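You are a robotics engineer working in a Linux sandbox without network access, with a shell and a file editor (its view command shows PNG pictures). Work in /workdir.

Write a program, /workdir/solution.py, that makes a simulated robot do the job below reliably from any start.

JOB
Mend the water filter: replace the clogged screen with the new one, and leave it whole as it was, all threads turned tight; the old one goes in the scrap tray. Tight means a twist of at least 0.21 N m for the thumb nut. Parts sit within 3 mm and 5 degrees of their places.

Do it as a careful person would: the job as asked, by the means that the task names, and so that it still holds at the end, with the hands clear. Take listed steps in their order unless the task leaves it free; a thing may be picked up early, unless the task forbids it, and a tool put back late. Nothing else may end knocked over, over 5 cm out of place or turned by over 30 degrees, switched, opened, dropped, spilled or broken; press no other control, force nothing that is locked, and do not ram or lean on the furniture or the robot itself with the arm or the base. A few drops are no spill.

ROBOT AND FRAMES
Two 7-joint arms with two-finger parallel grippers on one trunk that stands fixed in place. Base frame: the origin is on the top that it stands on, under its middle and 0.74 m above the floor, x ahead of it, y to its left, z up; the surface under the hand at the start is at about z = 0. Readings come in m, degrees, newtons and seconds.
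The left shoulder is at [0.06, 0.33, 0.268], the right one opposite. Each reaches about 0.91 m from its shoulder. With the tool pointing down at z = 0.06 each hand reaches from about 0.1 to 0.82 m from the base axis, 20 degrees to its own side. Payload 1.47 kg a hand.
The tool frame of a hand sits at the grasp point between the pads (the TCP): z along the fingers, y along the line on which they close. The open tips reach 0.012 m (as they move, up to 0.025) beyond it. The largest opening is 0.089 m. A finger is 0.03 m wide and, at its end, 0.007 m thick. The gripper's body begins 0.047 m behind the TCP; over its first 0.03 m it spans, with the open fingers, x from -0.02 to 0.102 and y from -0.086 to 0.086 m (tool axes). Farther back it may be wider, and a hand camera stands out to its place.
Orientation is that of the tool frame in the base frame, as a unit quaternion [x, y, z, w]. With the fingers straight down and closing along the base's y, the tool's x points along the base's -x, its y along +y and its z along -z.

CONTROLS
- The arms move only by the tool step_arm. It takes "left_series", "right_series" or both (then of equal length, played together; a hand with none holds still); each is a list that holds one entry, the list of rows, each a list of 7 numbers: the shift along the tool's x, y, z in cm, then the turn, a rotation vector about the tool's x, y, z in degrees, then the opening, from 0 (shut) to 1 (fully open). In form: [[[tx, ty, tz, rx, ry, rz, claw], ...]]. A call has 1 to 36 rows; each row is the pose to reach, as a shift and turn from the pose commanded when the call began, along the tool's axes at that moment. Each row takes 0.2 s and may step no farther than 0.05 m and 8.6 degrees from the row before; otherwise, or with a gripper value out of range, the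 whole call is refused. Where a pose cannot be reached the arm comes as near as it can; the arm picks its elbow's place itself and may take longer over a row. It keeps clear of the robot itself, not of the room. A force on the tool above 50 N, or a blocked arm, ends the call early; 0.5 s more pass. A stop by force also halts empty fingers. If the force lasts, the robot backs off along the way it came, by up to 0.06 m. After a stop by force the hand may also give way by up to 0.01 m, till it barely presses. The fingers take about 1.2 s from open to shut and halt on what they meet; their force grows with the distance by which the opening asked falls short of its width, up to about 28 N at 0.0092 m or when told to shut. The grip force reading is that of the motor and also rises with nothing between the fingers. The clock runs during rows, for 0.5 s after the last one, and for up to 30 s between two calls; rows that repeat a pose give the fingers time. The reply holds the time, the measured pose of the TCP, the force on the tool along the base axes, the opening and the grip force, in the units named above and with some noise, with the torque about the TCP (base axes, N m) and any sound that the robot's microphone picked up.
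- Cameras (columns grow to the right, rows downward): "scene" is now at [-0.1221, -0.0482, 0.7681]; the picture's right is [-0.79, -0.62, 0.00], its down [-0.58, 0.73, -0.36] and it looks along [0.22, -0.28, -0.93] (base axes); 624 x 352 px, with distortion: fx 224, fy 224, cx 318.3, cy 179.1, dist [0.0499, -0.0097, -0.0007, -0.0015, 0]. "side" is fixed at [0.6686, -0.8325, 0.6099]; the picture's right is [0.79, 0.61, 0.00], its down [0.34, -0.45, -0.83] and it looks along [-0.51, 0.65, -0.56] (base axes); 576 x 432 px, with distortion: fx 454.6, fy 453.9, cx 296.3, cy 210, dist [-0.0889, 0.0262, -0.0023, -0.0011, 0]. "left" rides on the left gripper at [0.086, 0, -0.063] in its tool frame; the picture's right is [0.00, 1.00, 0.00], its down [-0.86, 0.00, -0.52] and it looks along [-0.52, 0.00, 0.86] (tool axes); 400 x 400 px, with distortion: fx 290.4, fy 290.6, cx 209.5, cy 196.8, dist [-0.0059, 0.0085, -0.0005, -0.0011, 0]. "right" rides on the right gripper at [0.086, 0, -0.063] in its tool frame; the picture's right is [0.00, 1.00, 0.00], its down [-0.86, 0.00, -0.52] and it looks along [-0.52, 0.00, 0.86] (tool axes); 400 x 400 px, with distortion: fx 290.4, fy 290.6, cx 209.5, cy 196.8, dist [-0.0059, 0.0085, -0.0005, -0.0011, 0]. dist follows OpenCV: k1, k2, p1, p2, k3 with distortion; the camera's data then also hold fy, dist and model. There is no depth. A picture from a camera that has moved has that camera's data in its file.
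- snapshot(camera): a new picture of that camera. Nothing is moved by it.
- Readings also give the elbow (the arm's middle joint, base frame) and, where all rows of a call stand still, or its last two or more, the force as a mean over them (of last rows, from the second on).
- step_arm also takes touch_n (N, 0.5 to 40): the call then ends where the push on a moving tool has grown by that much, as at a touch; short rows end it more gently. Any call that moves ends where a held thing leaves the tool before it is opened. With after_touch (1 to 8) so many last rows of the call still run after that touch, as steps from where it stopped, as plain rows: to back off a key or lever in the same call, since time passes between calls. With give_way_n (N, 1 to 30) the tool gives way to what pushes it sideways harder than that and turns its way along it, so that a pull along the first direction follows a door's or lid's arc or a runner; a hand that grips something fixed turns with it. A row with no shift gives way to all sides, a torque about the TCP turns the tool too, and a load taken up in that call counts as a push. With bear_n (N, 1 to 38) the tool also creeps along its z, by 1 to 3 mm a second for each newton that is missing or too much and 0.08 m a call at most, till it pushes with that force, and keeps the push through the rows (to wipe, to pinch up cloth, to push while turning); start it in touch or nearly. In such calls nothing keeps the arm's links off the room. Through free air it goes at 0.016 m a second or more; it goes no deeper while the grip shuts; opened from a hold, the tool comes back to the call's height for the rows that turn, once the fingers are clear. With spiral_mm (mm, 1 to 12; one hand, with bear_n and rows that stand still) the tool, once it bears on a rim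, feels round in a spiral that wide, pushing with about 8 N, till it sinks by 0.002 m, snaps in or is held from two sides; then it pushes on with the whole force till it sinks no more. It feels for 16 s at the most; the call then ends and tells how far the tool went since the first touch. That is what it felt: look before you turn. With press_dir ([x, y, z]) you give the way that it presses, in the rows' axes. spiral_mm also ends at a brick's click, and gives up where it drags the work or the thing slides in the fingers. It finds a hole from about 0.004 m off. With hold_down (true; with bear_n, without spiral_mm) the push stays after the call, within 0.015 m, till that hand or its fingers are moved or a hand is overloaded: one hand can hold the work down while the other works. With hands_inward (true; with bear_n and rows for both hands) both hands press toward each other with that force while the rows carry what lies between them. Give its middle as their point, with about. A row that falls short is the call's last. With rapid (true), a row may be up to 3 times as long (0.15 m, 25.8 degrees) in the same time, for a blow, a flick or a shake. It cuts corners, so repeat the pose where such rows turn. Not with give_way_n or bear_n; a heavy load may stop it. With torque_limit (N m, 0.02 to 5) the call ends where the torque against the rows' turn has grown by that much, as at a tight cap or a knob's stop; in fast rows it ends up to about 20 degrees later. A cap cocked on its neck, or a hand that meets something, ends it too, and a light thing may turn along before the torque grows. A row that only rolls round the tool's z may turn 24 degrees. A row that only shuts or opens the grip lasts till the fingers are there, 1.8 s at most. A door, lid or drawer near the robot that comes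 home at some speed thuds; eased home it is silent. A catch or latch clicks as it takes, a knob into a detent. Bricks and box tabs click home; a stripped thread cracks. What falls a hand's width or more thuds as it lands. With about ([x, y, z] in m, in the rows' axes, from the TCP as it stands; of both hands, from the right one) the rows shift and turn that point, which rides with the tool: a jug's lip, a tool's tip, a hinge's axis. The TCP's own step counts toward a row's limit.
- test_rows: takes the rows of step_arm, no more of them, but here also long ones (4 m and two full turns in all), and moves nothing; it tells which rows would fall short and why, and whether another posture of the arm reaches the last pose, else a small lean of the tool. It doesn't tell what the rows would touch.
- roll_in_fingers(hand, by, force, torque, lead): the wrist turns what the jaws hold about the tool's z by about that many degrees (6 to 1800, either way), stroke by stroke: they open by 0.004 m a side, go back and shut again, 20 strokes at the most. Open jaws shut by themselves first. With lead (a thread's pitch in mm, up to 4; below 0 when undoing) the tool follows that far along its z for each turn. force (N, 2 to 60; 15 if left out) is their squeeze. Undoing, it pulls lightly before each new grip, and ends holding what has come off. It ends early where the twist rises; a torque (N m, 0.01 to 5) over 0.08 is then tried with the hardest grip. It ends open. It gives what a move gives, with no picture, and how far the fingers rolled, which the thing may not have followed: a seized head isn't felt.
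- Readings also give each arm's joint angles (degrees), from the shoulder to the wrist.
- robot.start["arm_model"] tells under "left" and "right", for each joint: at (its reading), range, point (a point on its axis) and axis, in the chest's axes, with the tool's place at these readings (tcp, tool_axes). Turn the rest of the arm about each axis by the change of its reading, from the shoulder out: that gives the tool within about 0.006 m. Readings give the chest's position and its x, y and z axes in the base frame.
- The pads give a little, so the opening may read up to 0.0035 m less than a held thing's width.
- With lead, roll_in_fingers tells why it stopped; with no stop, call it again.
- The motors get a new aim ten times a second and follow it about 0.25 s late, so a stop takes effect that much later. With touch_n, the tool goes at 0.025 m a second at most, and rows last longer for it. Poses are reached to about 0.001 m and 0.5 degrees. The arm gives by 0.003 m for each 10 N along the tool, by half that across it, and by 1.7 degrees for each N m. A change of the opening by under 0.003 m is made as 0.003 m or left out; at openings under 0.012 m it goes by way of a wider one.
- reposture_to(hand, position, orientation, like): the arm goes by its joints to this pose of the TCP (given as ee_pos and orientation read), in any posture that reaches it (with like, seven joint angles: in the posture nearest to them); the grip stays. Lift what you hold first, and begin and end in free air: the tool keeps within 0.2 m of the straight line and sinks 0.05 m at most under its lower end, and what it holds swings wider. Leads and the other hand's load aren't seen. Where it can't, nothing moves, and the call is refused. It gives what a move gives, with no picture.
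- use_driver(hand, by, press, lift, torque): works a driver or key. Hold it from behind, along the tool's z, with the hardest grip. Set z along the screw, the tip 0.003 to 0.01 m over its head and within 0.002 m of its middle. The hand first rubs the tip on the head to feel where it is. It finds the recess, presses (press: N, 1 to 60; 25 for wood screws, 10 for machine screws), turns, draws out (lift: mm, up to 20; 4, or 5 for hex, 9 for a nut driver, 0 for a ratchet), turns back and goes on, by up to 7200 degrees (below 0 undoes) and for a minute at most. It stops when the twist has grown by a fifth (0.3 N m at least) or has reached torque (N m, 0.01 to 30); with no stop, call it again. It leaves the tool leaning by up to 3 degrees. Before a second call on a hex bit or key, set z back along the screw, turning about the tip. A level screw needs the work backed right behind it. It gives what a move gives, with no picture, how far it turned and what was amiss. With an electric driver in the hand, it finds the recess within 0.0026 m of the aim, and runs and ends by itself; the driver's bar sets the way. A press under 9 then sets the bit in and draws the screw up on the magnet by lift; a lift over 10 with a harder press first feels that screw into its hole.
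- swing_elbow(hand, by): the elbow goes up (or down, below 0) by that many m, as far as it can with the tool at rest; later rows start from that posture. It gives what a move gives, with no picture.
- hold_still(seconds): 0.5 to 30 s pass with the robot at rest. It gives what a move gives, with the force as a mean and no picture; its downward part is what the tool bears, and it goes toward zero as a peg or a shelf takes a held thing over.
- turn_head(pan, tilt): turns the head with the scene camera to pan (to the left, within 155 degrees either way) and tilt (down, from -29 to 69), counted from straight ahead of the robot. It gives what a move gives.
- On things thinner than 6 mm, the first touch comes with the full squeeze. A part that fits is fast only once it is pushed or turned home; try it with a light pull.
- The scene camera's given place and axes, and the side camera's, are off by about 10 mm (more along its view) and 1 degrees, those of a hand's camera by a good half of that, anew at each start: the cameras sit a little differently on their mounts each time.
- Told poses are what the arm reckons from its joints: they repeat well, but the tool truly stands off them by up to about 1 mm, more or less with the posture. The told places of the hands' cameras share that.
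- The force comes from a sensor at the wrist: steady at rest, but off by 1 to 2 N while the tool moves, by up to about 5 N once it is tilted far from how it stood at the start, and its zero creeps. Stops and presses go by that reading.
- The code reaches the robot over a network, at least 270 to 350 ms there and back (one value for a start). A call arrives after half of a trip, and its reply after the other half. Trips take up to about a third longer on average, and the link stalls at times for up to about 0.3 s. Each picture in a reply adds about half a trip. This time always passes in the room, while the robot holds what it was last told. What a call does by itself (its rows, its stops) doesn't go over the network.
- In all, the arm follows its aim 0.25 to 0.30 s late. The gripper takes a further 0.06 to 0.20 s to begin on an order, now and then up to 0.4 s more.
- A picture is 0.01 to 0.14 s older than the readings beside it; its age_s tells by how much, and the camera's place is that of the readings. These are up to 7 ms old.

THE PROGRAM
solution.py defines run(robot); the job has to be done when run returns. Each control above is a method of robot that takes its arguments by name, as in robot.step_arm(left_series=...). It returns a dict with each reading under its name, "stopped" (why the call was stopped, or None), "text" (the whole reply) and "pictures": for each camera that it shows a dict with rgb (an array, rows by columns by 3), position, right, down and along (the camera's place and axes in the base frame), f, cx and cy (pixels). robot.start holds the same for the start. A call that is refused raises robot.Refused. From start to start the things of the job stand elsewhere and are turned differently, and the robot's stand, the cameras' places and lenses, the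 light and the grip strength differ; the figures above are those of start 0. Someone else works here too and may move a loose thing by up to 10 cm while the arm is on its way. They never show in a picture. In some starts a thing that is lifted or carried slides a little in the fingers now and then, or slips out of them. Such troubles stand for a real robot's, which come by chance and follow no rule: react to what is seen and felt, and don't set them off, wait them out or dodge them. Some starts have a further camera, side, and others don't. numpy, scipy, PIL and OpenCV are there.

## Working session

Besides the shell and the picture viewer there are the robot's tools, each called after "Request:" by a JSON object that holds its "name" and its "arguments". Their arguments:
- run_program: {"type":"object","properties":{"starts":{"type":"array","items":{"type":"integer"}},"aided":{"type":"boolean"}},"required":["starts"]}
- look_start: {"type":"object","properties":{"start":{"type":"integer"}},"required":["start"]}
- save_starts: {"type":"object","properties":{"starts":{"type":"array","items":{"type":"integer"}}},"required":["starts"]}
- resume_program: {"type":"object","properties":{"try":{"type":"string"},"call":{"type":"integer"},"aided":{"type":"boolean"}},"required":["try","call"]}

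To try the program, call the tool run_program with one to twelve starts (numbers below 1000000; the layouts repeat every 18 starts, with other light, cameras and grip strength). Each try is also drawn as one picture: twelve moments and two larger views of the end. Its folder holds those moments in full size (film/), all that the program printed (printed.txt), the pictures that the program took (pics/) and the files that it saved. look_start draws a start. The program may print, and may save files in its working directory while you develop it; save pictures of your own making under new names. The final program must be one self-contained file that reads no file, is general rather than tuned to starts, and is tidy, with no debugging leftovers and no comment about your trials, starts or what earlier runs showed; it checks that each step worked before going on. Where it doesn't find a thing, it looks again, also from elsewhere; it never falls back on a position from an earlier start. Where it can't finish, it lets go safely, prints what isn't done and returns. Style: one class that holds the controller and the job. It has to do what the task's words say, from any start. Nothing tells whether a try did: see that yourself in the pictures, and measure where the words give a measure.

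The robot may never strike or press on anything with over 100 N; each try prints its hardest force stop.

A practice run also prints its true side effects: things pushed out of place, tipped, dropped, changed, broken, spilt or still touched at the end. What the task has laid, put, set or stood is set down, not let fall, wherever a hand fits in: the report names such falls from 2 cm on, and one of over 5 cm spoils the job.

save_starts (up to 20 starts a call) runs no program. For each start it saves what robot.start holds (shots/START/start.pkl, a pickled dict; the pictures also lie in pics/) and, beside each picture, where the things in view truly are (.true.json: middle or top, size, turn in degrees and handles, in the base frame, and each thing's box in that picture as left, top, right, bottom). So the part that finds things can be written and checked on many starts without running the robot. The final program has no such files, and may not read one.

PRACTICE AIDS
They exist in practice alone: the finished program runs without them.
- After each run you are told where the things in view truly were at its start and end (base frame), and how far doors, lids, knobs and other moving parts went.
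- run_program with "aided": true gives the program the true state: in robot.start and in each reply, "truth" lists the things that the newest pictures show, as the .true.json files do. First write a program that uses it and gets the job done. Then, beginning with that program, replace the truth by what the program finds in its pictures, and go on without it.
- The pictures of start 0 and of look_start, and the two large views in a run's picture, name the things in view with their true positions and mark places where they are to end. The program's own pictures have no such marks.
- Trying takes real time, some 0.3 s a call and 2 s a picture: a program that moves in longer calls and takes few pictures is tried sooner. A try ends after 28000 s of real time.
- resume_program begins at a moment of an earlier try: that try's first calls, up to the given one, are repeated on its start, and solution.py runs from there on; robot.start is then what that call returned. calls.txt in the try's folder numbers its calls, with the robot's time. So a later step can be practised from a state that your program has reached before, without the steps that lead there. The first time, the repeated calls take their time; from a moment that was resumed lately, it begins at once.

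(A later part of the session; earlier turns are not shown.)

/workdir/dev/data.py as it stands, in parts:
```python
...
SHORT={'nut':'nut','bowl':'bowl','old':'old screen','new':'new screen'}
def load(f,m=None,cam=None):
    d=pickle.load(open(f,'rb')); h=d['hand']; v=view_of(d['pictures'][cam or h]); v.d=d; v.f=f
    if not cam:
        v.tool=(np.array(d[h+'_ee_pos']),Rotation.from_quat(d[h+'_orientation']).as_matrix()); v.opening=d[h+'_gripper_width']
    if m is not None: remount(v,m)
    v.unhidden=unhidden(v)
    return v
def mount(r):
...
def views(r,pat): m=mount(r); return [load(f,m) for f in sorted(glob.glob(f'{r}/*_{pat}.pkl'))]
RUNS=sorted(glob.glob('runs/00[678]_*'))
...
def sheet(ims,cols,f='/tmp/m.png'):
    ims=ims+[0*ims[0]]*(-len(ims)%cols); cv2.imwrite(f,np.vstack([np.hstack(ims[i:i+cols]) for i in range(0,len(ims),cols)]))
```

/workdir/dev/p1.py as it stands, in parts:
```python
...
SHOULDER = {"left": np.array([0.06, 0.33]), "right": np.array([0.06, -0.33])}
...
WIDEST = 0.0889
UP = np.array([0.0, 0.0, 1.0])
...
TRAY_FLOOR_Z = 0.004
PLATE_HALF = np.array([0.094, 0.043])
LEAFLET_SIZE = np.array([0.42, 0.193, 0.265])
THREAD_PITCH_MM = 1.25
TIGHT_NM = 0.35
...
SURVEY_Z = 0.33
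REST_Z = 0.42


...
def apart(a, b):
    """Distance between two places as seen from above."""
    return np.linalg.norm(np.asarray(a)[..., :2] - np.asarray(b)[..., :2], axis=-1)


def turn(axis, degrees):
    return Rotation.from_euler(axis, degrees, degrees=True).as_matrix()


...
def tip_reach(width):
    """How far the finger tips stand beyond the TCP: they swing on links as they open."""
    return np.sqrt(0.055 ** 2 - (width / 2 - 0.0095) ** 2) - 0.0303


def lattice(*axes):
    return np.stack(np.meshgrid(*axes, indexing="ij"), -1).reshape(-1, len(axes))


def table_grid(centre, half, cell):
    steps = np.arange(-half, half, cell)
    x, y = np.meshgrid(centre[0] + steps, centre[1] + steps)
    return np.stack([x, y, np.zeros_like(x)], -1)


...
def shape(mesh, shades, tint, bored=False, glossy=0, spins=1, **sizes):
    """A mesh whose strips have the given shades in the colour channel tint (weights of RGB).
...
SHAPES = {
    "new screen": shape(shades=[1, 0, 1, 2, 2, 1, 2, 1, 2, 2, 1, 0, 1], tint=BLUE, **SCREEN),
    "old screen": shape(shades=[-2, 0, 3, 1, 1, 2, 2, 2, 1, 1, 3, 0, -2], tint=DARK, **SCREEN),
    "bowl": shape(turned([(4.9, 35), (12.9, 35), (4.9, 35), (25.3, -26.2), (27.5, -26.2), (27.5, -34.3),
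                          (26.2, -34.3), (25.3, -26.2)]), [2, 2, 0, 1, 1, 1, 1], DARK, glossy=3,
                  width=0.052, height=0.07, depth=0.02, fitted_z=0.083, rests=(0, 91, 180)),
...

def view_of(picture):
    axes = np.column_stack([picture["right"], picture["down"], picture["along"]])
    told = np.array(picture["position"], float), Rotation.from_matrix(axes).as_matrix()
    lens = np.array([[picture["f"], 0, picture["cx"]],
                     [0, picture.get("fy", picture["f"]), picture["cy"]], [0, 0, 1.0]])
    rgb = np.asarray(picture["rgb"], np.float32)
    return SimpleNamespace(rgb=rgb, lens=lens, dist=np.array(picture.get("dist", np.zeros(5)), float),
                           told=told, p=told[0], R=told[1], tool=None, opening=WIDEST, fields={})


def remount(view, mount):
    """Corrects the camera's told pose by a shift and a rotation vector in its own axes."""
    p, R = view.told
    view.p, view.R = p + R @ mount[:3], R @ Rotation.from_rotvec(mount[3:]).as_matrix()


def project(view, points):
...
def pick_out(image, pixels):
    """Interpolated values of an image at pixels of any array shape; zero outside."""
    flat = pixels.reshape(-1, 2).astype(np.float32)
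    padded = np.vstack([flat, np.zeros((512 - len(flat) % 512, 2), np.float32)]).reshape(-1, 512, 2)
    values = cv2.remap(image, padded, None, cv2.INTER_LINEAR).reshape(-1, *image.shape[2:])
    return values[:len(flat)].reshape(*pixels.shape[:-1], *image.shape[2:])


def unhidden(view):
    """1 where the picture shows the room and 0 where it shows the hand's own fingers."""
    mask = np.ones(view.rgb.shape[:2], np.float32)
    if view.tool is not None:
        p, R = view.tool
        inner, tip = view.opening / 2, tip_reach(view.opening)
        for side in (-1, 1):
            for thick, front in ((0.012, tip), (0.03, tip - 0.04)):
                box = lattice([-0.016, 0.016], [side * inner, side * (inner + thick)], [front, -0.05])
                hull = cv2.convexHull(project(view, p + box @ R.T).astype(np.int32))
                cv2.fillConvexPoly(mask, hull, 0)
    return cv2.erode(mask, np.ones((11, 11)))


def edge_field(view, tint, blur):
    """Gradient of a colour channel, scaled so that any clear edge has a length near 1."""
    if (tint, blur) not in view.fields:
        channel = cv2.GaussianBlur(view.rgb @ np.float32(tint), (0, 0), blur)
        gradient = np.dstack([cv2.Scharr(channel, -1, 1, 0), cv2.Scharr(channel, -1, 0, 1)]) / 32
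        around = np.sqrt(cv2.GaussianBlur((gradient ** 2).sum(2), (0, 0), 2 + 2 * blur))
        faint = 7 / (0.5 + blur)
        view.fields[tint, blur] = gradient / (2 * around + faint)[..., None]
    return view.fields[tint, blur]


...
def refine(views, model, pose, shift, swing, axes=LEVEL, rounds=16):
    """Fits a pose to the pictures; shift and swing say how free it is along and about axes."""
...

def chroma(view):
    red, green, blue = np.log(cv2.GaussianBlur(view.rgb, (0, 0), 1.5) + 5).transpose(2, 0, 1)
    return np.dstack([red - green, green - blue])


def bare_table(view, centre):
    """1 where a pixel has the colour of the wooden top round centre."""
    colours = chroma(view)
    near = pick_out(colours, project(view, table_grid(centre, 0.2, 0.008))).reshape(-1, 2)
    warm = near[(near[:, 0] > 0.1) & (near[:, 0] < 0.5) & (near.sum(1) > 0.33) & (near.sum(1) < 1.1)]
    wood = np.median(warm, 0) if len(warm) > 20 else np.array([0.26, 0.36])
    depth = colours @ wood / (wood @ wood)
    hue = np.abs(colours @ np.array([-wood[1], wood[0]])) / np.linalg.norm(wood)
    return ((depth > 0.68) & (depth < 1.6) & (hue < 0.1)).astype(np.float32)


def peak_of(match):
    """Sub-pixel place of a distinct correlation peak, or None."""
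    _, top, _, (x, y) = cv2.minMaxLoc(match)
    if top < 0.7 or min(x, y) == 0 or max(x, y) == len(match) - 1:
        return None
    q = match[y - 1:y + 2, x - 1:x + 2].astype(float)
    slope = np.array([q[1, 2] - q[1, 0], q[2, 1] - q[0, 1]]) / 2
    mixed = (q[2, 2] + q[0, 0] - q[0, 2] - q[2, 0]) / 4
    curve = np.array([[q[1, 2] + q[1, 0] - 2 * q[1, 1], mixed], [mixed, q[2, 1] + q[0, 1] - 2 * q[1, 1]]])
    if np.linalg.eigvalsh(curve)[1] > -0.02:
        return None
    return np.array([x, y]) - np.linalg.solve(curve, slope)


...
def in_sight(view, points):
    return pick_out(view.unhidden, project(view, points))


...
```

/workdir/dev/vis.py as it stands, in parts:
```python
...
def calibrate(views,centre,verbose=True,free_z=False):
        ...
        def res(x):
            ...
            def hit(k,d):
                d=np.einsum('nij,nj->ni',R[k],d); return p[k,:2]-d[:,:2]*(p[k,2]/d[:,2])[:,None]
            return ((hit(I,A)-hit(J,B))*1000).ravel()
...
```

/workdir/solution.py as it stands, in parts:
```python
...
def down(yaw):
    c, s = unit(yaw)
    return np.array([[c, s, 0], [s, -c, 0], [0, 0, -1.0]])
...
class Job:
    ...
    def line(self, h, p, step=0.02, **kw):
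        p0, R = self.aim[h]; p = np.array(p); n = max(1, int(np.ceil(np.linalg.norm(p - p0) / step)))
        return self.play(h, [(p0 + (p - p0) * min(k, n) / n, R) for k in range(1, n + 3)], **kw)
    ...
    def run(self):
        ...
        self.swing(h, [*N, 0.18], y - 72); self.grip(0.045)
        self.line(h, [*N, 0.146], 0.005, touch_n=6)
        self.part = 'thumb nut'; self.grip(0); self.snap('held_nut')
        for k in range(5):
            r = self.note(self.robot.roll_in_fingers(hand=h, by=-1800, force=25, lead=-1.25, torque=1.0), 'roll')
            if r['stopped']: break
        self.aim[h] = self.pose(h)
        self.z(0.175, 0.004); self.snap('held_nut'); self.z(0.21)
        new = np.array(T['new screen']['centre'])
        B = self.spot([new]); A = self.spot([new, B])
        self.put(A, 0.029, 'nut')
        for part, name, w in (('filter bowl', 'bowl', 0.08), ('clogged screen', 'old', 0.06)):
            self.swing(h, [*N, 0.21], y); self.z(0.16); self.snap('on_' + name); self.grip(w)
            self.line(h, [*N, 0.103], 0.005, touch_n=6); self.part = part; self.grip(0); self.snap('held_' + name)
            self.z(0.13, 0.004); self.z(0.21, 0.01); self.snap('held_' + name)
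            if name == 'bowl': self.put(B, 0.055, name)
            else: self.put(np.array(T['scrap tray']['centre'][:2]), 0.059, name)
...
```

View /tmp/m.png

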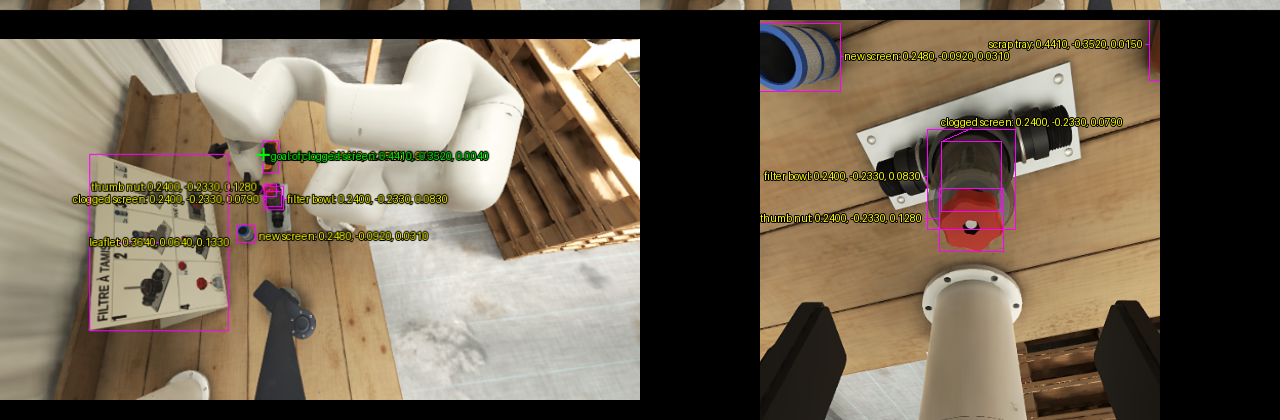

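```bash
cd /workdir && python - <<'E'
s=open('dev/p1.py').read()
a=s.index('def bare_table'); b=s.index('def peak_of')
s=s[:a]+'''def wood_colour(view, centre):
    near = pick_out(view.chroma, project(view, table_grid(centre, 0.2, 0.008))).reshape(-1, 2)
    warm = near[(near[:, 0] > 0.1) & (near[:, 0] < 0.5) & (near.sum(1) > 0.3) & (near.sum(1) < 0.95)]
    return np.median(warm, 0) if len(warm) > 20 else np.array([0.22, 0.3])


def bare_table(view, centre):
    """1 where a pixel has the colour of the wooden top round centre."""
    wood = wood_colour(view, centre)
    depth = view.chroma @ wood / (wood @ wood)
    hue = np.abs(view.chroma @ np.array([-wood[1], wood[0]])) / np.linalg.norm(wood)
    return ((depth > 0.68) & (depth < 1.6) & (hue < 0.1)) * view.unhidden


def ground_map(views, centre):
    """Distance to the edge of the bare table, cell by cell; negative where something else is."""
    grid = table_grid(centre, MAP_HALF, MAP_CELL)
    bare = np.zeros(grid.shape[:2], np.uint8)
    for view in views:
        steep = np.linalg.norm(grid - view.p, axis=2) < 1.75 * view.p[2]
        bare |= steep & (pick_out(bare_table(view, centre), project(view, grid)) > 0.5)
    for operation, size in ((cv2.MORPH_CLOSE, 3), (cv2.MORPH_OPEN, 5), (cv2.MORPH_CLOSE, 7)):
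        bare = cv2.morphologyEx(bare, operation, np.ones((size, size)))
    inside, outside = (cv2.distanceTransform(side, cv2.DIST_L2, 5) for side in (bare, 1 - bare))
    return MAP_CELL * (inside - outside)


def orange_tray(views, centre):
    """The middle of the scrap tray, or None."""
    grid = table_grid(centre, MAP_HALF, MAP_CELL) + 0.02 * UP
    size = round(0.9 * TRAY_WIDTH / MAP_CELL)
    best, middle = 0.0, None
    for view in views:
        orange = (view.chroma > wood_colour(view, centre) + [0.17, 0.2]).all(2) * view.unhidden
        seen = pick_out(orange, project(view, grid)) * (np.linalg.norm(grid - view.p, axis=2) < 1.75 * view.p[2])
        _, filled, _, (column, row) = cv2.minMaxLoc(cv2.blur(seen, (size, size)))
        near = apart(grid, grid[row, column]) < 0.8 * TRAY_WIDTH
        score = filled * in_sight(view, grid[near]).mean()
        if filled > 0.75 and score > best:
            best, middle = score, np.average(grid[near][:, :2], 0, seen[near])
    return middle


'''+s[b:]
s=s.replace('''def chroma(view):
    red, green, blue = np.log(cv2.GaussianBlur(view.rgb, (0, 0), 1.5) + 5).transpose(2, 0, 1)
    return np.dstack([red - green, green - blue])


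''','')
a=s.index('def view_of'); b=s.index('def remount')
s=s[:a]+'''def view_of(picture, tool=None, opening=WIDEST):
    """A picture with its camera; tool and opening tell where the fingers are in a hand's picture."""
    axes = np.column_stack([picture["right"], picture["down"], picture["along"]])
    told = np.array(picture["position"], float), Rotation.from_matrix(axes).as_matrix()
    lens = np.array([[picture["f"], 0, picture["cx"]],
                     [0, picture.get("fy", picture["f"]), picture["cy"]], [0, 0, 1.0]])
    rgb = np.asarray(picture["rgb"], np.float32)
    chroma = -np.diff(np.log(cv2.GaussianBlur(rgb, (0, 0), 1.5) + 5))
    view = SimpleNamespace(rgb=rgb, chroma=chroma, lens=lens, told=told, p=told[0], R=told[1],
                           dist=np.array(picture.get("dist", np.zeros(5)), float), fields={},
                           unhidden=np.ones(rgb.shape[:2], np.float32), before=None)
    if tool is not None:
        hide_fingers(view, tool, opening)
    return view


'''+s[b:]
a=s.index('def unhidden'); b=s.index('def edge_field')
s=s[:a]+'''def hide_fingers(view, tool, opening):
    inner, tip = opening / 2, tip_reach(opening)
    for side in (-1, 1):
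        for thick, front in ((0.012, tip), (0.03, tip - 0.04)):
            box = lattice([-0.016, 0.016], [side * inner, side * (inner + thick)], [front, -0.05])
            hull = cv2.convexHull(project(view, tool[0] + box @ tool[1].T).astype(np.int32))
            cv2.fillConvexPoly(view.unhidden, hull, 0)
    view.unhidden = cv2.erode(view.unhidden, np.ones((11, 11)))


'''+s[b:]
s=s.replace('''    colours = chroma(view)
    red = colours[..., 0] - np.abs(colours[..., 1]) > 0.4''','''    red = view.chroma[..., 0] - np.abs(view.chroma[..., 1]) > 0.4''')
s=s.replace("PLATE_HALF = np.array([0.094, 0.043])\nLEAFLET_SIZE = np.array([0.42, 0.193, 0.265])\n","TRAY_WIDTH = 0.13\n").replace("REST_Z = 0.42\n","MAP_HALF = 0.6\nMAP_CELL = 0.004\n")
open('dev/p1.py','w').write(s)
s=open('dev/data.py').read()
s=s.replace("    v.unhidden=unhidden(v)\n","    if not cam: hide_fingers(v,v.tool,v.opening)\n")
open('dev/data.py','w').write(s)
E
cat > /tmp/a.py <<'E'
import sys; sys.path.insert(0,'dev')
from data import *
ims=[]
for r in RUNS:
    vs=views(r,'cal'); T=vs[2].d['T']; N=np.array(T['thumb nut']['centre']); c=np.array(T['scrap tray']['centre'])
    g=ground_map(vs,N); im=cv2.cvtColor(((g>0)*150+40).astype(np.uint8),cv2.COLOR_GRAY2BGR)
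    px=lambda p:((np.asarray(p)[...,:2]-N[:2]+MAP_HALF)/MAP_CELL).round().astype(np.int32)
    L=T['leaflet']; box=np.array([[1,1],[1,-1],[-1,-1],[-1,1]])*[0.21,0.0965]@turn('z',L['yaw'])[:2,:2].T+L['centre'][:2]
    cv2.polylines(im,[px(box)],True,(0,0,255))
    for s in ((0,0),*SHOULDER.values()): cv2.circle(im,px(s).tolist(),15,(255,0,0))
    t=orange_tray(vs[:3],N); hv=[v for v in views(r,'held_old') if apart(v.tool[0],c)<0.05 and v.tool[0][2]>0.2]
    t2=orange_tray(hv,c) if hv else None
    print(r[5:],None if t is None else round(1000*apart(t,c)),None if t2 is None else round(1000*apart(t2,c)),end='; ')
    ims.append(im[25:-25,25:-25][::-1])
sheet(ims,6)
E
python /tmp/a.py
```

```text
006_start0 4 1; 006_start6 4 3; 007_start1 4 1; 007_start10 6 2; 007_start11 5 1; 007_start12 2 2; 007_start13 5 1; 007_start2 6 0; 007_start4 2 2; 007_start5 5 1; 007_start7 4 3; 007_start9 3 3; 008_start114 4 1; 008_start20 6 None; 008_start21 4 3; 008_start225 1 2; 008_start26 5 1; 008_start32 3 1; 008_start33 1 2; 008_start336 3 1; 008_start34 5 1; 008_start35 4 1; 008_start442 5 1; 008_start559 5 3; 
```

View /tmp/m.png

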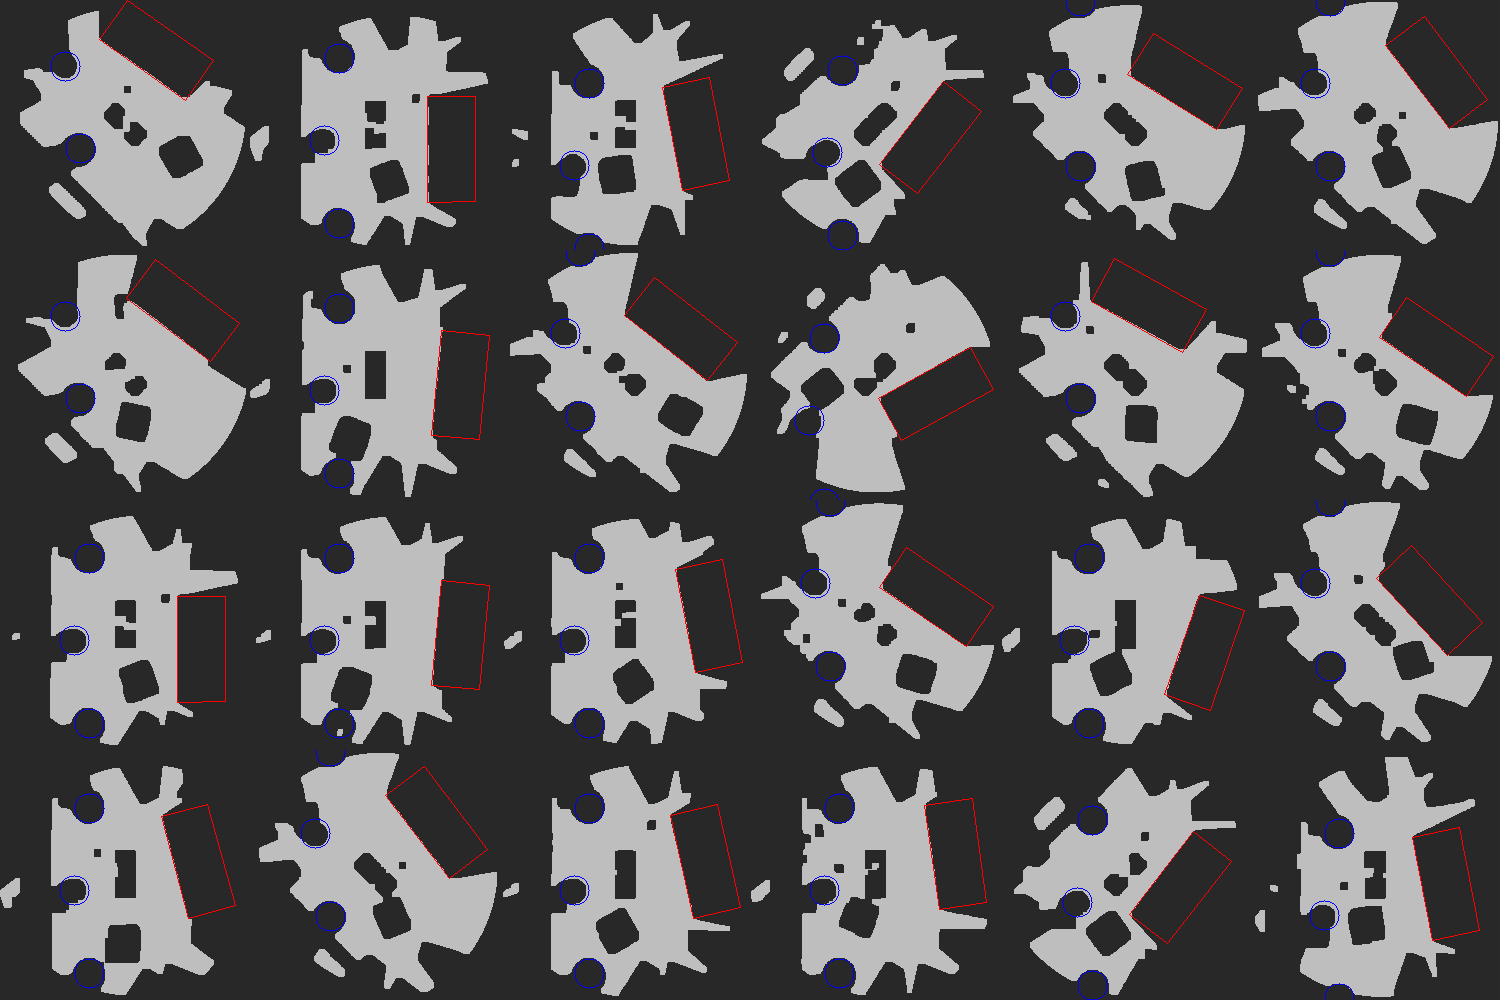

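```bash
cd /workdir && wc -l dev/p1.py solution.py && cat > /tmp/a.py <<'E'
import sys; sys.path.insert(0,'dev')
from data import *
from multiprocessing import Pool
cv2.setNumThreads(1)
def f(r):
    out=[]
    for k,n in SHORT.items():
        m=SHAPES[n]
        for v in views(r,'held_'+k):
            p,R=v.tool
            if abs(p[2]-0.21)>0.003 or v.opening<0.02: continue
            e=(p+R[:,2]*m.depth, R@turn('x',180))
            base=refine([v],m,e,(1e-5,0,1e-5),(0,0,0),R,8)
            g=refine([v],m,e,(0.003,0.0003,0.003),(0,6,0),R)
            d=g.p-e[0]; ray=e[0]-v.p; ray/=np.linalg.norm(ray); a=g.R[:,2]@R
            out.append((k,base.score,g.score,*(1000*d@R)[[0,2]],1000*np.cross(ray,R[:,1])@d,np.degrees(np.arctan2(a[0],-a[2]))))
    return out
with Pool(2) as P: res=sum(P.map(f,RUNS),[])
np.set_printoptions(precision=2,suppress=True)
for k in SHORT:
    a=np.array([x[1:] for x in res if x[0]==k]); a=np.column_stack([a,a[:,1]-a[:,0]])
    print(k,len(a),'base fit dx dz across pitch gain'); print(np.percentile(a,[0,5,50,95,100],axis=0))
E
OMP_NUM_THREADS=1 python /tmp/a.py
```

```text
  473 dev/p1.py
  162 solution.py
  635 total
nut 45 base fit dx dz across pitch gain
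[[ 0.01  0.23 -3.74 -4.03 -1.08 -1.47  0.02]
 [ 0.08  0.38 -3.14 -2.43 -0.64 -0.79  0.03]
 [ 0.38  0.51 -1.87  1.19  0.38  0.98  0.09]
 [ 0.51  0.56 -0.6   2.69  2.97  2.46  0.34]
 [ 0.53  0.57  0.44  3.34  4.42  3.21  0.53]]
bowl 71 base fit dx dz across pitch gain
[[ 0.11  0.27 -1.49 -0.93 -3.53 -0.53  0.  ]
 [ 0.14  0.34 -1.28 -0.56 -2.17 -0.31  0.01]
 [ 0.39  0.48 -0.23  0.57 -0.22  0.07  0.04]
 [ 0.51  0.55  0.45  4.32  0.92  0.41  0.3 ]
 [ 0.58  0.59  0.78  5.1   1.05  0.76  0.39]]
old 48 base fit dx dz across pitch gain
[[ 0.15  0.2  -1.15 -1.33 -1.37 -0.5   0.01]
 [ 0.16  0.23 -0.75 -1.17 -1.18  0.02  0.01]
 [ 0.24  0.27  0.37  0.22 -0.42  0.52  0.03]
 [ 0.28  0.31  1.19  0.98  0.63  0.84  0.08]
 [ 0.3   0.32  1.54  1.18  0.86  0.88  0.11]]
new 23 base fit dx dz across pitch gain
[[ 0.28  0.28 -0.88 -1.21 -1.48 -0.27  0.  ]
 [ 0.28  0.31 -0.7  -1.14 -1.15 -0.12  0.  ]
 [ 0.35  0.36 -0.02  0.31 -0.04  0.27  0.01]
 [ 0.38  0.39  1.05  0.77  0.58  0.7   0.04]
 [ 0.39  0.4   1.4   1.21  0.71  0.76  0.06]]
```

```bash
cd /workdir && grep -v '^ *$' runs/008_start21/printed.txt | grep -n "roll\|bear\|spiral" | cut -c1-420
```

```text
15:roll 120.5 [0.2049, 0.0649, 0.1496] yaw 147 F [0.6, 0.1, -0.2] Tz 0.01 w 0.0481 0.1 j7 174.4 in [ 0.  0. 19.] tilt 0 c [0.205, 0.065, 0.131] yaw -169.0 fingers rolled: -1000.0 strokes: 6
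16:roll 185.8 [0.2047, 0.0647, 0.1513] yaw 147 F [0.2, 0.3, -0.3] Tz 0.01 w 0.0476 0.1 j7 173.4 in [ 0.  0. 17.] tilt 0 c [0.205, 0.065, 0.134] yaw -168.0 fingers rolled: -720.0 strokes: 5
17:roll 232.8 [0.2048, 0.0654, 0.1578] yaw 148 F [0.1, 0.2, -0.2] Tz 0.0 w 0.0316 27.7 j7 170.0 in [-0. -0. 18.] tilt 1 c [0.205, 0.065, 0.14] yaw 12.0 fingers rolled: -540.0 strokes: 4 stopped: it has come off its thread and is still held
67:bear 377.0 [0.2054, 0.0647, 0.1035] yaw -61 F [-0.5, 4.1, 10.8] Tz 0.01 w 0.036 28.2 j7 50.0 in [ 0.  1. 24.] tilt 0 c [0.205, 0.064, 0.079] yaw 119.0
85:bear 426.4 [0.2054, 0.0644, 0.1035] yaw -61 F [0.3, 1.5, 9.1] Tz 0.04 w 0.0499 27.3 j7 49.4 in [ 0.  1. 20.] tilt 0 c [0.205, 0.064, 0.083] yaw -106.0
100:bear 469.5 [0.2049, 0.0652, 0.1535] yaw 11 F [0.0, 1.0, 2.7] Tz -0.01 w 0.0316 27.7 j7 109.8 in [ 0.  0. 18.] tilt 0 c [0.205, 0.065, 0.135] yaw -124.0
101:roll 539.0 [0.2048, 0.0654, 0.1503] yaw 79 F [0.6, 0.1, 0.2] Tz -0.02 w 0.0481 0.0 j7 -175.3 in [-1.  0. 19.] tilt 0 c [0.205, 0.065, 0.131] yaw 124.0 fingers rolled: 1190.0 strokes: 7
102:roll 606.3 [0.2052, 0.065, 0.146] yaw 89 F [0.1, 0.0, 0.2] Tz -0.02 w 0.0481 0.0 j7 -175.3 in [-0. -0. 18.] tilt 0 c [0.205, 0.065, 0.128] yaw -46.0 fingers rolled: 890.0 strokes: 6
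103:roll 631.6 [0.2056, 0.0653, 0.1459] yaw -179 F [0.8, -0.3, -0.1] Tz 0.0 w 0.0481 0.1 j7 -100.8 in [ 1. -0. 18.] tilt 0 c [0.205, 0.065, 0.128] yaw -135.0 fingers rolled: 62.0 strokes: 3 stopped: the twist at the wrist rose to the torque asked for
```

```bash
cd /workdir && cp dev/p1.py dev/p1_old.py && cat > dev/p1.py <<'E'
"""Replaces the screen of a water filter: nut off, bowl off, screens swapped, all back and tight.

Lengths are in metres and angles in degrees. A pose has a position p and a rotation matrix R.
A part's own frame lies at its middle, with z along its axis and pointing up when it is fitted.
A stance is a pose of the tool written as (x, y, z, yaw, pitch).

A RuntimeError ends one attempt at a step; a LookupError ends the job.
"""
from types import SimpleNamespace

import cv2
import numpy as np
from scipy.optimize import least_squares
from scipy.spatial.transform import Rotation

SHOULDER = {"left": np.array([0.06, 0.33]), "right": np.array([0.06, -0.33])}
SIDE = {"left": 1, "right": -1}
OTHER = {"left": "right", "right": "left"}
HEAD_POST = np.zeros(2)
WIDEST = 0.0889
YAWS = range(-135, 136, 15)
PITCHES = (-30, -15, 0, 15, 30, 45, 60)
UP = np.array([0.0, 0.0, 1.0])
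LEVEL = np.eye(3)

BOWL_TOP_Z = 0.118
STUD_TOP_Z = 0.1345
PLATE_RADIUS = 0.105
TRAY_FLOOR_Z = 0.004
TRAY_WIDTH = 0.13
THREAD_PITCH_MM = 1.25
TIGHT_NM = 0.35

CARRY_Z = 0.21
SURVEY_Z = 0.33
FINGER_PLAY = 0.024
MAP_HALF = 0.6
MAP_CELL = 0.004
ATTEMPTS = 16


# ---------------------------------------------------------------- geometry

def pose(p, R=LEVEL, score=0.0):
    return SimpleNamespace(p=np.asarray(p, float), R=R, score=score)


def best_of(poses):
    return max(poses, key=lambda candidate: candidate.score, default=pose(np.zeros(3)))


def wrap(degrees):
    return (degrees + 180) % 360 - 180


def unit(degrees):
    return np.array([np.cos(np.radians(degrees)), np.sin(np.radians(degrees))])


def heading(vector):
    return np.degrees(np.arctan2(vector[1], vector[0]))


def at(place, z):
    return np.array([place[0], place[1], z])


def apart(a, b):
    """Distance between two places as seen from above."""
    return np.linalg.norm(np.asarray(a)[..., :2] - np.asarray(b)[..., :2], axis=-1)


def turn(axis, degrees):
    return Rotation.from_euler(axis, degrees, degrees=True).as_matrix()


def angle_between(first, second):
    return np.degrees(Rotation.from_matrix(first.T @ second).magnitude())


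def lean_of(rotation):
    """How far a part's axis leans from straight up."""
    return np.degrees(np.arccos(np.clip(rotation[2, 2], -1, 1)))


def is_tipped(rotation):
    return 10 < lean_of(rotation) < 170


def downward(yaw, pitch):
    """Tool pointing down with its camera toward yaw; a positive pitch raises the camera."""
    c, s = unit(yaw)
    return np.array([[c, s, 0], [s, -c, 0], [0, 0, -1.0]]) @ turn("y", pitch)


def raised(stance, by):
    return np.add(stance, [0, 0, by, 0, 0])


def hovering(stance):
    return raised(stance, max(0, CARRY_Z - stance[2]))


def path_through(stances, step, degrees):
    path = []
    for start, end in zip(stances, stances[1:]):
        change = np.subtract(end, start)
        count = int(max(np.linalg.norm(change[:3]) / step, np.linalg.norm(change[3:]) / degrees)) + 1
        path += [pose(s[:3], downward(*s[3:])) for s in np.linspace(start, end, count + 1)[1:]]
    return path


def tip_reach(width):
    """How far the finger tips stand beyond the TCP: they swing on links as they open."""
    return np.sqrt(0.055 ** 2 - (width / 2 - 0.0095) ** 2) - 0.0303


def lattice(*axes):
    return np.stack(np.meshgrid(*axes, indexing="ij"), -1).reshape(-1, len(axes))


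def table_grid(centre, half, cell):
    steps = np.arange(-half, half, cell)
    x, y = np.meshgrid(centre[0] + steps, centre[1] + steps)
    return np.stack([x, y, np.zeros_like(x)], -1)


def hand_hull(opening):
    """Outermost points of the fingers, knuckles, camera and wrist, in tool axes."""
    both = np.array([-1, 1])
    return np.vstack([lattice(0.015 * both, (opening / 2 + 0.01) * both, [tip_reach(opening)]),
                      lattice(0.015 * both, (opening / 2 + 0.03) * both, [-0.02]),
                      lattice(0.02 * both, [-0.08, 0, 0.08], [-0.047]),
                      lattice([0.07, 0.105], [-0.05, 0, 0.05], [-0.047]),
                      lattice(0.045 * both, 0.045 * both, [-0.12, -0.2, -0.28, -0.36])])


# ---------------------------------------------------------------- the parts

RED, BLUE, DARK = (1, -2, 1), (-0.8, 0, 1), (-0.6, -0.4, 0)


def turned(profile, sides=24):
    """Mesh of a profile of (radius, height[, size of six lobes]) in mm, swept round z."""
    a = np.linspace(0, 2 * np.pi, sides, endpoint=False)
    rings = []
    for radius, z, *lobes in profile:
        r = radius * (1 + sum(lobes) * np.cos(6 * a)) * (1 + (np.pi / sides) ** 2 / 2)
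        rings.append(np.stack([r * np.cos(a), r * np.sin(a), z + 0 * a], -1))
    return np.array(rings) / 1000


def shape(**traits):
    """What a part looks like and how it is handled.

    mesh, shades, tint: its strips and their shades in the colour channel tint (weights of RGB).
    bored: the first and last strip line a bore and show only together with their end face.
    glossy: so many of its first rings may show light or dark.
    sure: the support from which on it counts as seen.
    width, depth: its width in the fingers and how far its middle is held beyond the TCP.
    waist: where on its axis a slanted grip aims.
    rests, period: the leans at which it can lie, and the turn after which it is the same again.
    """
    usual = dict(bored=False, lobed=False, glossy=0, waist=0.0, period=360)
    return SimpleNamespace(**{**usual, **traits})


SCREEN_END = [(13.7, 25), (13.7, 31), (0, 31), (13.7, 31), (17.8, 31), (17.8, 24), (17.4, 2)]
SCREEN = dict(mesh=turned(SCREEN_END + [(r, -z) for r, z in SCREEN_END[::-1]]), bored=True,
              width=0.036, depth=0.024, fitted_z=0.079, rests=(0, 90), period=180)
SHAPES = {
    "new screen": shape(shades=[1, 0, 1, 2, 2, 1, 2, 1, 2, 2, 1, 0, 1], tint=BLUE, sure=0.24, **SCREEN),
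    "old screen": shape(shades=[-2, 0, 3, 1, 1, 2, 2, 2, 1, 1, 3, 0, -2], tint=DARK, sure=0.17, **SCREEN),
    "bowl": shape(mesh=turned([(4.9, 35), (12.9, 35), (4.9, 35), (25.3, -26.2), (27.5, -26.2),
                               (27.5, -34.3), (26.2, -34.3), (25.3, -26.2)]),
                  shades=[2, 2, 0, 1, 1, 1, 1], tint=DARK, glossy=3, sure=0.22,
                  width=0.052, depth=0.02, fitted_z=0.083, rests=(0, 91, 180)),
    "nut": shape(mesh=turned([(0, 9.9), (4.2, 9.9, 0.06), (14.8, 9.9, 0.06), (15.7, 8.7, 0.06),
                              (15.7, -3.3, 0.06), (10, -9.9), (4, -9.9), (0, -9.9)], 36),
                 shades=[0, 1, 1, 1, 1, 1, 0], tint=RED, lobed=True, sure=0.4,
                 width=0.033, depth=0.0185, waist=0.0033, fitted_z=0.1279, rests=(0, 44, 90, 180)),
}


def standing_height(model, rotation):
    """Height of a part's middle over the surface that it rests on."""
    return -(model.mesh @ rotation[2]).min()


def skew_of(model, in_tool):
    """The pitch of the tool at which a part that is held like this stands upright."""
    return wrap((heading([-in_tool[2, 2], in_tool[0, 2]]) + 75) % model.period - 75)


def righting(model, skew):
    """The most upright rest in which a part held askew can be set down, and the pitch for it."""
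    choices = []
    for lean in (sign * rest for rest in model.rests for sign in (1, -1)):
        pitch = np.clip(wrap(skew - lean), PITCHES[0], PITCHES[-1])
        choices.append((max(abs(wrap(skew - lean) - pitch), 8), abs(lean), lean, pitch))
    return min(choices)[2:]


def grip_stance(model, part, yaw, pitch):
    """Where the tool takes a part, with its finger tips clear of what the part lies on."""
    R = downward(yaw, pitch)
    if pitch == 0 and lean_of(part.R) < 10:
        p = part.p + model.depth * UP
    else:
        p = part.p + model.waist * part.R[:, 2] - 0.019 * R[:, 2]
    floor = max(part.p[2] - standing_height(model, part.R), 0)
    p[2] = max(p[2], floor + 0.0025 + unit(abs(pitch)) @ [tip_reach(model.width), 0.015])
    return np.array([*p, yaw, pitch])


# ---------------------------------------------------------------- pictures

def view_of(picture):
    axes = np.column_stack([picture["right"], picture["down"], picture["along"]])
    told = pose(picture["position"], Rotation.from_matrix(axes).as_matrix())
    lens = np.array([[picture["f"], 0, picture["cx"]],
                     [0, picture.get("fy", picture["f"]), picture["cy"]], [0, 0, 1.0]])
    rgb = np.asarray(picture["rgb"], np.float32)
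    return SimpleNamespace(rgb=rgb, chroma=-np.diff(np.log(cv2.GaussianBlur(rgb, (0, 0), 1.5) + 5)),
                           lens=lens, dist=np.array(picture.get("dist", np.zeros(5)), float),
                           told=told, p=told.p, R=told.R, fields={}, before=None,
                           unhidden=np.ones(rgb.shape[:2], np.float32))


def remount(view, mount):
    """Corrects the camera's told pose by a shift and a rotation vector in its own axes."""
    view.p = view.told.p + view.told.R @ mount[:3]
    view.R = view.told.R @ Rotation.from_rotvec(mount[3:]).as_matrix()


def project(view, points):
    local = (points - view.p) @ view.R
    depth = np.maximum(local[..., 2], 1e-3)
    x, y = np.clip(local[..., 0] / depth, -9, 9), np.clip(local[..., 1] / depth, -9, 9)
    k1, k2, p1, p2, k3 = view.dist
    r = np.minimum(x * x + y * y, 3.0)
    radial = 1 + r * (k1 + r * (k2 + r * k3))
    u = x * radial + 2 * p1 * x * y + p2 * (r + 2 * x * x)
    v = y * radial + 2 * p2 * x * y + p1 * (r + 2 * y * y)
    return np.stack([view.lens[0, 0] * u + view.lens[0, 2], view.lens[1, 1] * v + view.lens[1, 2]], -1)


def on_level(view, pixels, z):
    """Where the sight lines through these pixels cross the height z."""
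    flat = cv2.undistortPoints(np.array(pixels, float).reshape(-1, 1, 2), view.lens, view.dist)
    rays = np.column_stack([flat.reshape(-1, 2), np.ones(len(flat))]) @ view.R.T
    points = view.p + rays * ((z - view.p[2]) / np.minimum(rays[:, 2], -1e-3))[:, None]
    return points.reshape(*np.shape(pixels)[:-1], 3)


def pick_out(image, pixels):
    """Interpolated values of an image at pixels of any array shape; zero outside."""
    flat = pixels.reshape(-1, 2).astype(np.float32)
    padded = np.vstack([flat, np.zeros((512 - len(flat) % 512, 2), np.float32)]).reshape(-1, 512, 2)
    values = cv2.remap(image, padded, None, cv2.INTER_LINEAR).reshape(-1, *image.shape[2:])
    return values[:len(flat)].reshape(pixels.shape[:-1] + image.shape[2:])


def hide_fingers(view, tool, opening):
    inner, tip = opening / 2, tip_reach(opening)
    for side in (-1, 1):
        for thick, front in ((0.012, tip), (0.03, tip - 0.04)):
            box = lattice([-0.016, 0.016], [side * inner, side * (inner + thick)], [front, -0.05])
            hull = cv2.convexHull(project(view, tool.p + box @ tool.R.T).astype(np.int32))
            cv2.fillConvexPoly(view.unhidden, hull, 0)
    view.unhidden = cv2.erode(view.unhidden, np.ones((11, 11)))


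def in_sight(view, points):
    """The share of these points that lie in the picture and beside the fingers."""
    return pick_out(view.unhidden, project(view, points)).mean()


def seen_from_above(view, image, grid):
    """An image of the view, laid out on a level grid as far as the camera looks steeply on it."""
    return pick_out(image, project(view, grid)) * (np.linalg.norm(grid - view.p, axis=2) < 1.7 * view.p[2])


# ---------------------------------------------------------------- finding parts by their edges

def edge_field(view, tint, blur):
    """Gradient of a colour channel, scaled so that any clear edge has a length near 1.

    Where the view has an earlier one from the same place, only what has changed is left.
    """
    if (tint, blur) not in view.fields:
        channel = cv2.GaussianBlur(view.rgb @ np.float32(tint), (0, 0), blur)
        gradient = np.dstack([cv2.Scharr(channel, -1, 1, 0), cv2.Scharr(channel, -1, 0, 1)]) / 32
        around = np.sqrt(cv2.GaussianBlur((gradient ** 2).sum(2), (0, 0), 2 + 2 * blur))
        faint = 7 / (0.5 + blur)
        field = gradient / (2 * around + faint)[..., None]
        if view.before is not None:
            table = on_level(view, np.dstack(np.indices(channel.shape)[::-1]), 0)
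            field -= pick_out(edge_field(view.before, tint, blur), project(view.before, table))
        view.fields[tint, blur] = field
    return view.fields[tint, blur]


def outline(view, model, places, rotations):
    """Visible edges of a model in many poses: pose number, ring, pixel, normal times weight."""
    rings, sides, _ = model.mesh.shape
    world = model.mesh.reshape(-1, 3) @ rotations.transpose(0, 2, 1) + places[:, None]
    corner = project(view, world).reshape(-1, rings, sides, 2)
    beside = np.roll(corner, -1, 2)
    first, second = beside[:, 1:] - corner[:, :-1], corner[:, 1:] - beside[:, :-1]
    area = first[..., 0] * second[..., 1] - first[..., 1] * second[..., 0]
    face = np.array(model.shades, float)[:, None] * (area > 0)
    if model.bored:
        face[:, [0, -1]] *= area[:, [2, -3]] > 0
    across = np.diff(face, axis=1, prepend=0, append=0)
    along = np.roll(face, 1, 2) - face
    edges = []
    for step, start, end, shares in ((across, corner, beside, (0.5,)),
                                     (along, corner[:, :-1], corner[:, 1:], (0.17, 0.5, 0.83))):
        shown = np.nonzero(step)
        start, edge = start[shown], end[shown] - start[shown]
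        normals = edge[:, ::-1] * [-1, 1] * step[shown][:, None] / len(shares)
        for share in shares:
            edges.append((shown[0], shown[1], start + share * edge, normals))
    return [np.concatenate(column) for column in zip(*edges)]


def support(views, model, places, rotations, blur=1.0):
    """How well the pictures bear out each pose: near 0 for not at all, up to about 1."""
    total = np.zeros(len(places))
    for view in views:
        number, ring, pixels, normals = outline(view, model, places, rotations)
        found = (pick_out(edge_field(view, model.tint, blur), pixels) * normals).sum(1)
        found = np.where(ring < model.glossy, np.abs(found), found)
        weight = np.bincount(number, np.linalg.norm(normals, axis=1), len(places))
        total += np.bincount(number, found, len(places)) / np.maximum(weight, 1e-6)
    return total / len(views)


def climb(score, spread, rounds, crowd=48):
    """Maximises score(samples, progress) from zero with a small evolution strategy."""
    random = np.random.default_rng(0)
    spread = np.asarray(spread, float)
    free = spread > 0
    mean, covariance = np.zeros(free.sum()), np.eye(free.sum())
    weights = np.log(crowd // 4 + 0.5) - np.log(np.arange(1, crowd // 4 + 1))
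    weights /= weights.sum()
    expand = np.diag(spread)[free]
    for step in range(rounds):
        steps = random.standard_normal((crowd // 2, len(mean))) @ np.linalg.cholesky(covariance).T
        steps = np.vstack([0 * mean, steps, -steps])
        best = steps[np.argsort(-score((mean + steps) @ expand, step / rounds))[:len(weights)]]
        mean = mean + weights @ best
        covariance = 0.35 * covariance + 0.65 * (best.T * weights) @ best + 1e-9 * np.eye(len(mean))
    return mean @ expand


def refine(views, model, guess, shift, swing, axes=LEVEL, rounds=16):
    """Fits a pose to the pictures; shift and swing say how free it is along and about axes."""
    def moved(x):
        tilt = Rotation.from_rotvec(x[:, 3:6] @ axes.T, degrees=True).as_matrix()
        spin = Rotation.from_rotvec(x[:, 6:] * UP, degrees=True).as_matrix()
        return guess.p + x[:, :3] @ axes.T, tilt @ guess.R @ spin

    def score(x, progress):
        return support(views, model, *moved(x), 2.0 if progress < 0.3 else 1.0)

    places, rotations = moved(climb(score, [*shift, *swing, 15 * model.lobed], rounds)[None])
    return pose(places[0], rotations[0], support(views, model, places, rotations)[0])


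def refine_at_rest(views, model, guess, slack, rounds=12):
    return refine(views, model, guess, (slack, slack, 0), (0, 0, 5 * is_tipped(guess.R)), rounds=rounds)


def sweep(view, field, model, guess, radius):
    """Slides one attitude of a model over the picture, within radius, to its best place."""
    _, ring, pixels, normals = outline(view, model, guess.p[None], guess.R[None])
    normals[ring < model.glossy] = 0
    origin = np.floor(pixels.min(0)).astype(int)
    cells = np.rint(pixels - origin).astype(int)
    size = cells.max(0) + 1
    stamp = np.zeros((size[1], size[0], 2), np.float32)
    np.add.at(stamp, (cells[:, 1], cells[:, 0]), normals / np.linalg.norm(normals, axis=1).sum())
    reach = int(radius * view.lens[0, 0] / np.linalg.norm(guess.p - view.p)) + 2
    move = np.float32([[1, 0, reach - origin[0]], [0, 1, reach - origin[1]]])
    window = cv2.warpAffine(field, move, (int(size[0]) + 2 * reach, int(size[1]) + 2 * reach))
    _, score, _, best = cv2.minMaxLoc(cv2.matchTemplate(window, stamp, cv2.TM_CCORR))
    return pose(on_level(view, project(view, guess.p) + best - reach, guess.p[2]), guess.R, score)


def search(views, model, centre, radius, leans=(0,), floor=0.0, may_lie_at=lambda place: True):
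    """The best fits of a part that rests within radius of centre, best first."""
    guesses = []
    for view in views:
        field = edge_field(view, model.tint, 1.5) * view.unhidden[..., None]
        for lean in leans:
            for azimuth in range(0, model.period, 15) if lean % 180 else [0]:
                R = turn("z", azimuth) @ turn("y", lean)
                z = floor + standing_height(model, R)
                cell = min(0.25 * (view.p[2] - z), radius)
                places = table_grid(centre, radius + cell, cell).reshape(-1, 3) + z * UP
                inside = (np.abs(project(view, places) / view.rgb.shape[1::-1] - 0.5) < 0.55).all(1)
                guesses += [sweep(view, field, model, pose(place, R), 0.65 * cell)
                            for place in places[inside & (apart(places, centre) < radius + cell / 3)]]
    tried, fits = [], []
    for guess in sorted(guesses, key=lambda guess: -guess.score):
        known = any(apart(guess.p, old.p) < 0.01 and lean_of(guess.R.T @ old.R) < 25 for old in tried)
        if known or apart(guess.p, centre) > radius or not may_lie_at(guess.p):
            continue
        seeing = [view for view in views if in_sight(view, guess.p + model.mesh @ guess.R.T) > 0.6]
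        if seeing:
            tried.append(guess)
            fits.append(refine_at_rest(seeing, model, guess, 0.002, rounds=8))
        if len(fits) == 4 * len(leans):
            break
    return sorted(fits, key=lambda fit: -fit.score)


# ---------------------------------------------------------------- finding things by their colour

def wood_colour(view, centre):
    near = pick_out(view.chroma, project(view, table_grid(centre, 0.2, 0.008))).reshape(-1, 2)
    warm = near[(near[:, 0] > 0.1) & (near[:, 0] < 0.5) & (near.sum(1) > 0.3) & (near.sum(1) < 0.95)]
    return np.median(warm, 0) if len(warm) > 20 else np.array([0.22, 0.3])


def bare_table(view, centre):
    """1 where a pixel has the colour of the wooden top round centre."""
    wood = wood_colour(view, centre)
    depth = view.chroma @ wood / (wood @ wood)
    hue = np.abs(view.chroma @ np.array([-wood[1], wood[0]])) / np.linalg.norm(wood)
    return ((depth > 0.68) & (depth < 1.6) & (hue < 0.1)) * view.unhidden


def ground_map(views, centre):
    """Distance to the edge of the bare table, cell by cell; negative where something else is."""
    grid = table_grid(centre, MAP_HALF, MAP_CELL)
    bare = np.zeros(grid.shape[:2], np.uint8)
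    for view in views:
        bare |= seen_from_above(view, bare_table(view, centre), grid) > 0.5
    bare[apart(grid, centre) < 0.045] = 0
    for operation, size in ((cv2.MORPH_CLOSE, 3), (cv2.MORPH_OPEN, 5), (cv2.MORPH_CLOSE, 7)):
        bare = cv2.morphologyEx(bare, operation, np.ones((size, size)))
    inside, outside = (cv2.distanceTransform(side, cv2.DIST_L2, 5) for side in (bare, 1 - bare))
    return MAP_CELL * (inside - outside)


def orange_tray(views, centre):
    """The middle of the scrap tray, or None."""
    grid = table_grid(centre, MAP_HALF, MAP_CELL) + 0.02 * UP
    size = round(0.9 * TRAY_WIDTH / MAP_CELL)
    best, middle = 0.0, None
    for view in views:
        orange = (view.chroma > wood_colour(view, centre) + [0.17, 0.2]).all(2) * view.unhidden
        orange = seen_from_above(view, orange, grid)
        _, filled, _, (column, row) = cv2.minMaxLoc(cv2.blur(orange, (size, size)))
        near = apart(grid, grid[row, column]) < 0.8 * TRAY_WIDTH
        score = filled * in_sight(view, grid[near])
        if filled > 0.6 and score > best:
            best, middle = score, np.average(grid[near][:, :2], 0, orange[near])
    return middle


def red_knobs(view):
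    """Places where a wide picture shows a red spot of the fitted nut's size, likeliest first."""
    red = view.chroma[..., 0] - np.abs(view.chroma[..., 1]) > 0.4
    _, _, stats, middles = cv2.connectedComponentsWithStats(red.astype(np.uint8))
    knobs = []
    for area, middle in zip(stats[1:, cv2.CC_STAT_AREA], middles[1:]):
        place = on_level(view, middle, STUD_TOP_Z)
        radius = SHAPES["nut"].width / 2 * view.lens[0, 0] / ((place - view.p) @ view.R[:, 2])
        misfit = abs(np.log(area / (np.pi * radius ** 2)))
        if misfit < 0.55 and place[0] > 0 and apart(place, HEAD_POST) < 0.7:
            around = project(view, table_grid(place, 0.12, 0.02))
            if pick_out(bare_table(view, place), around).mean() > 0.2:
                knobs.append((misfit, place[:2]))
    return [place for _, place in sorted(knobs, key=lambda knob: knob[0])]


# ---------------------------------------------------------------- calibrating a hand camera

def peak_of(match):
    """Sub-pixel place of a distinct correlation peak, or None."""
    _, top, _, (x, y) = cv2.minMaxLoc(match)
    if top < 0.7 or min(x, y) == 0 or max(x, y) == len(match) - 1:
        return None
    q = match[y - 1:y + 2, x - 1:x + 2].astype(float)
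    slope = np.array([q[1, 2] - q[1, 0], q[2, 1] - q[0, 1]]) / 2
    mixed = (q[2, 2] + q[0, 0] - q[0, 2] - q[2, 0]) / 4
    curve = np.array([[q[1, 2] + q[1, 0] - 2 * q[1, 1], mixed], [mixed, q[2, 1] + q[0, 1] - 2 * q[1, 1]]])
    if np.linalg.eigvalsh(curve)[1] > -0.02:
        return None
    return np.array([x, y]) - np.linalg.solve(curve, slope)


def grain_matches(views, centre, reach):
    """Spots of the table's grain seen in two views: their numbers and the two sight lines."""
    cell, half = 0.001, 13
    grid = table_grid(centre, 0.28, cell)
    border = half + reach
    maps = []
    for view in views:
        grain = pick_out(np.log(view.rgb.mean(2) + 4), project(view, grid))
        grain = cv2.GaussianBlur(grain, (0, 0), 0.9) - cv2.GaussianBlur(grain, (0, 0), 4)
        usable = seen_from_above(view, bare_table(view, centre), grid) > 0.5
        usable = cv2.morphologyEx(usable.astype(np.uint8), cv2.MORPH_CLOSE, np.ones((7, 7)))
        usable = cv2.erode(usable, np.ones((35, 35)))[border:-border, border:-border]
        maps.append((np.tanh(grain / 0.05), np.pad(usable, border)))
    matches = []
    for i, (grain, usable) in enumerate(maps):
        corners = cv2.goodFeaturesToTrack(grain, 70, 0.02, 14, mask=usable, blockSize=15)
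        for x, y in [] if corners is None else corners.reshape(-1, 2).astype(int):
            patch = grain[y - half:y + half + 1, x - half:x + half + 1]
            for j, (other, usable_there) in enumerate(maps):
                if j == i or not usable_there[y, x]:
                    continue
                window = other[y - border:y + border + 1, x - border:x + border + 1]
                peak = peak_of(cv2.matchTemplate(window, patch, cv2.TM_CCOEFF_NORMED))
                if peak is not None:
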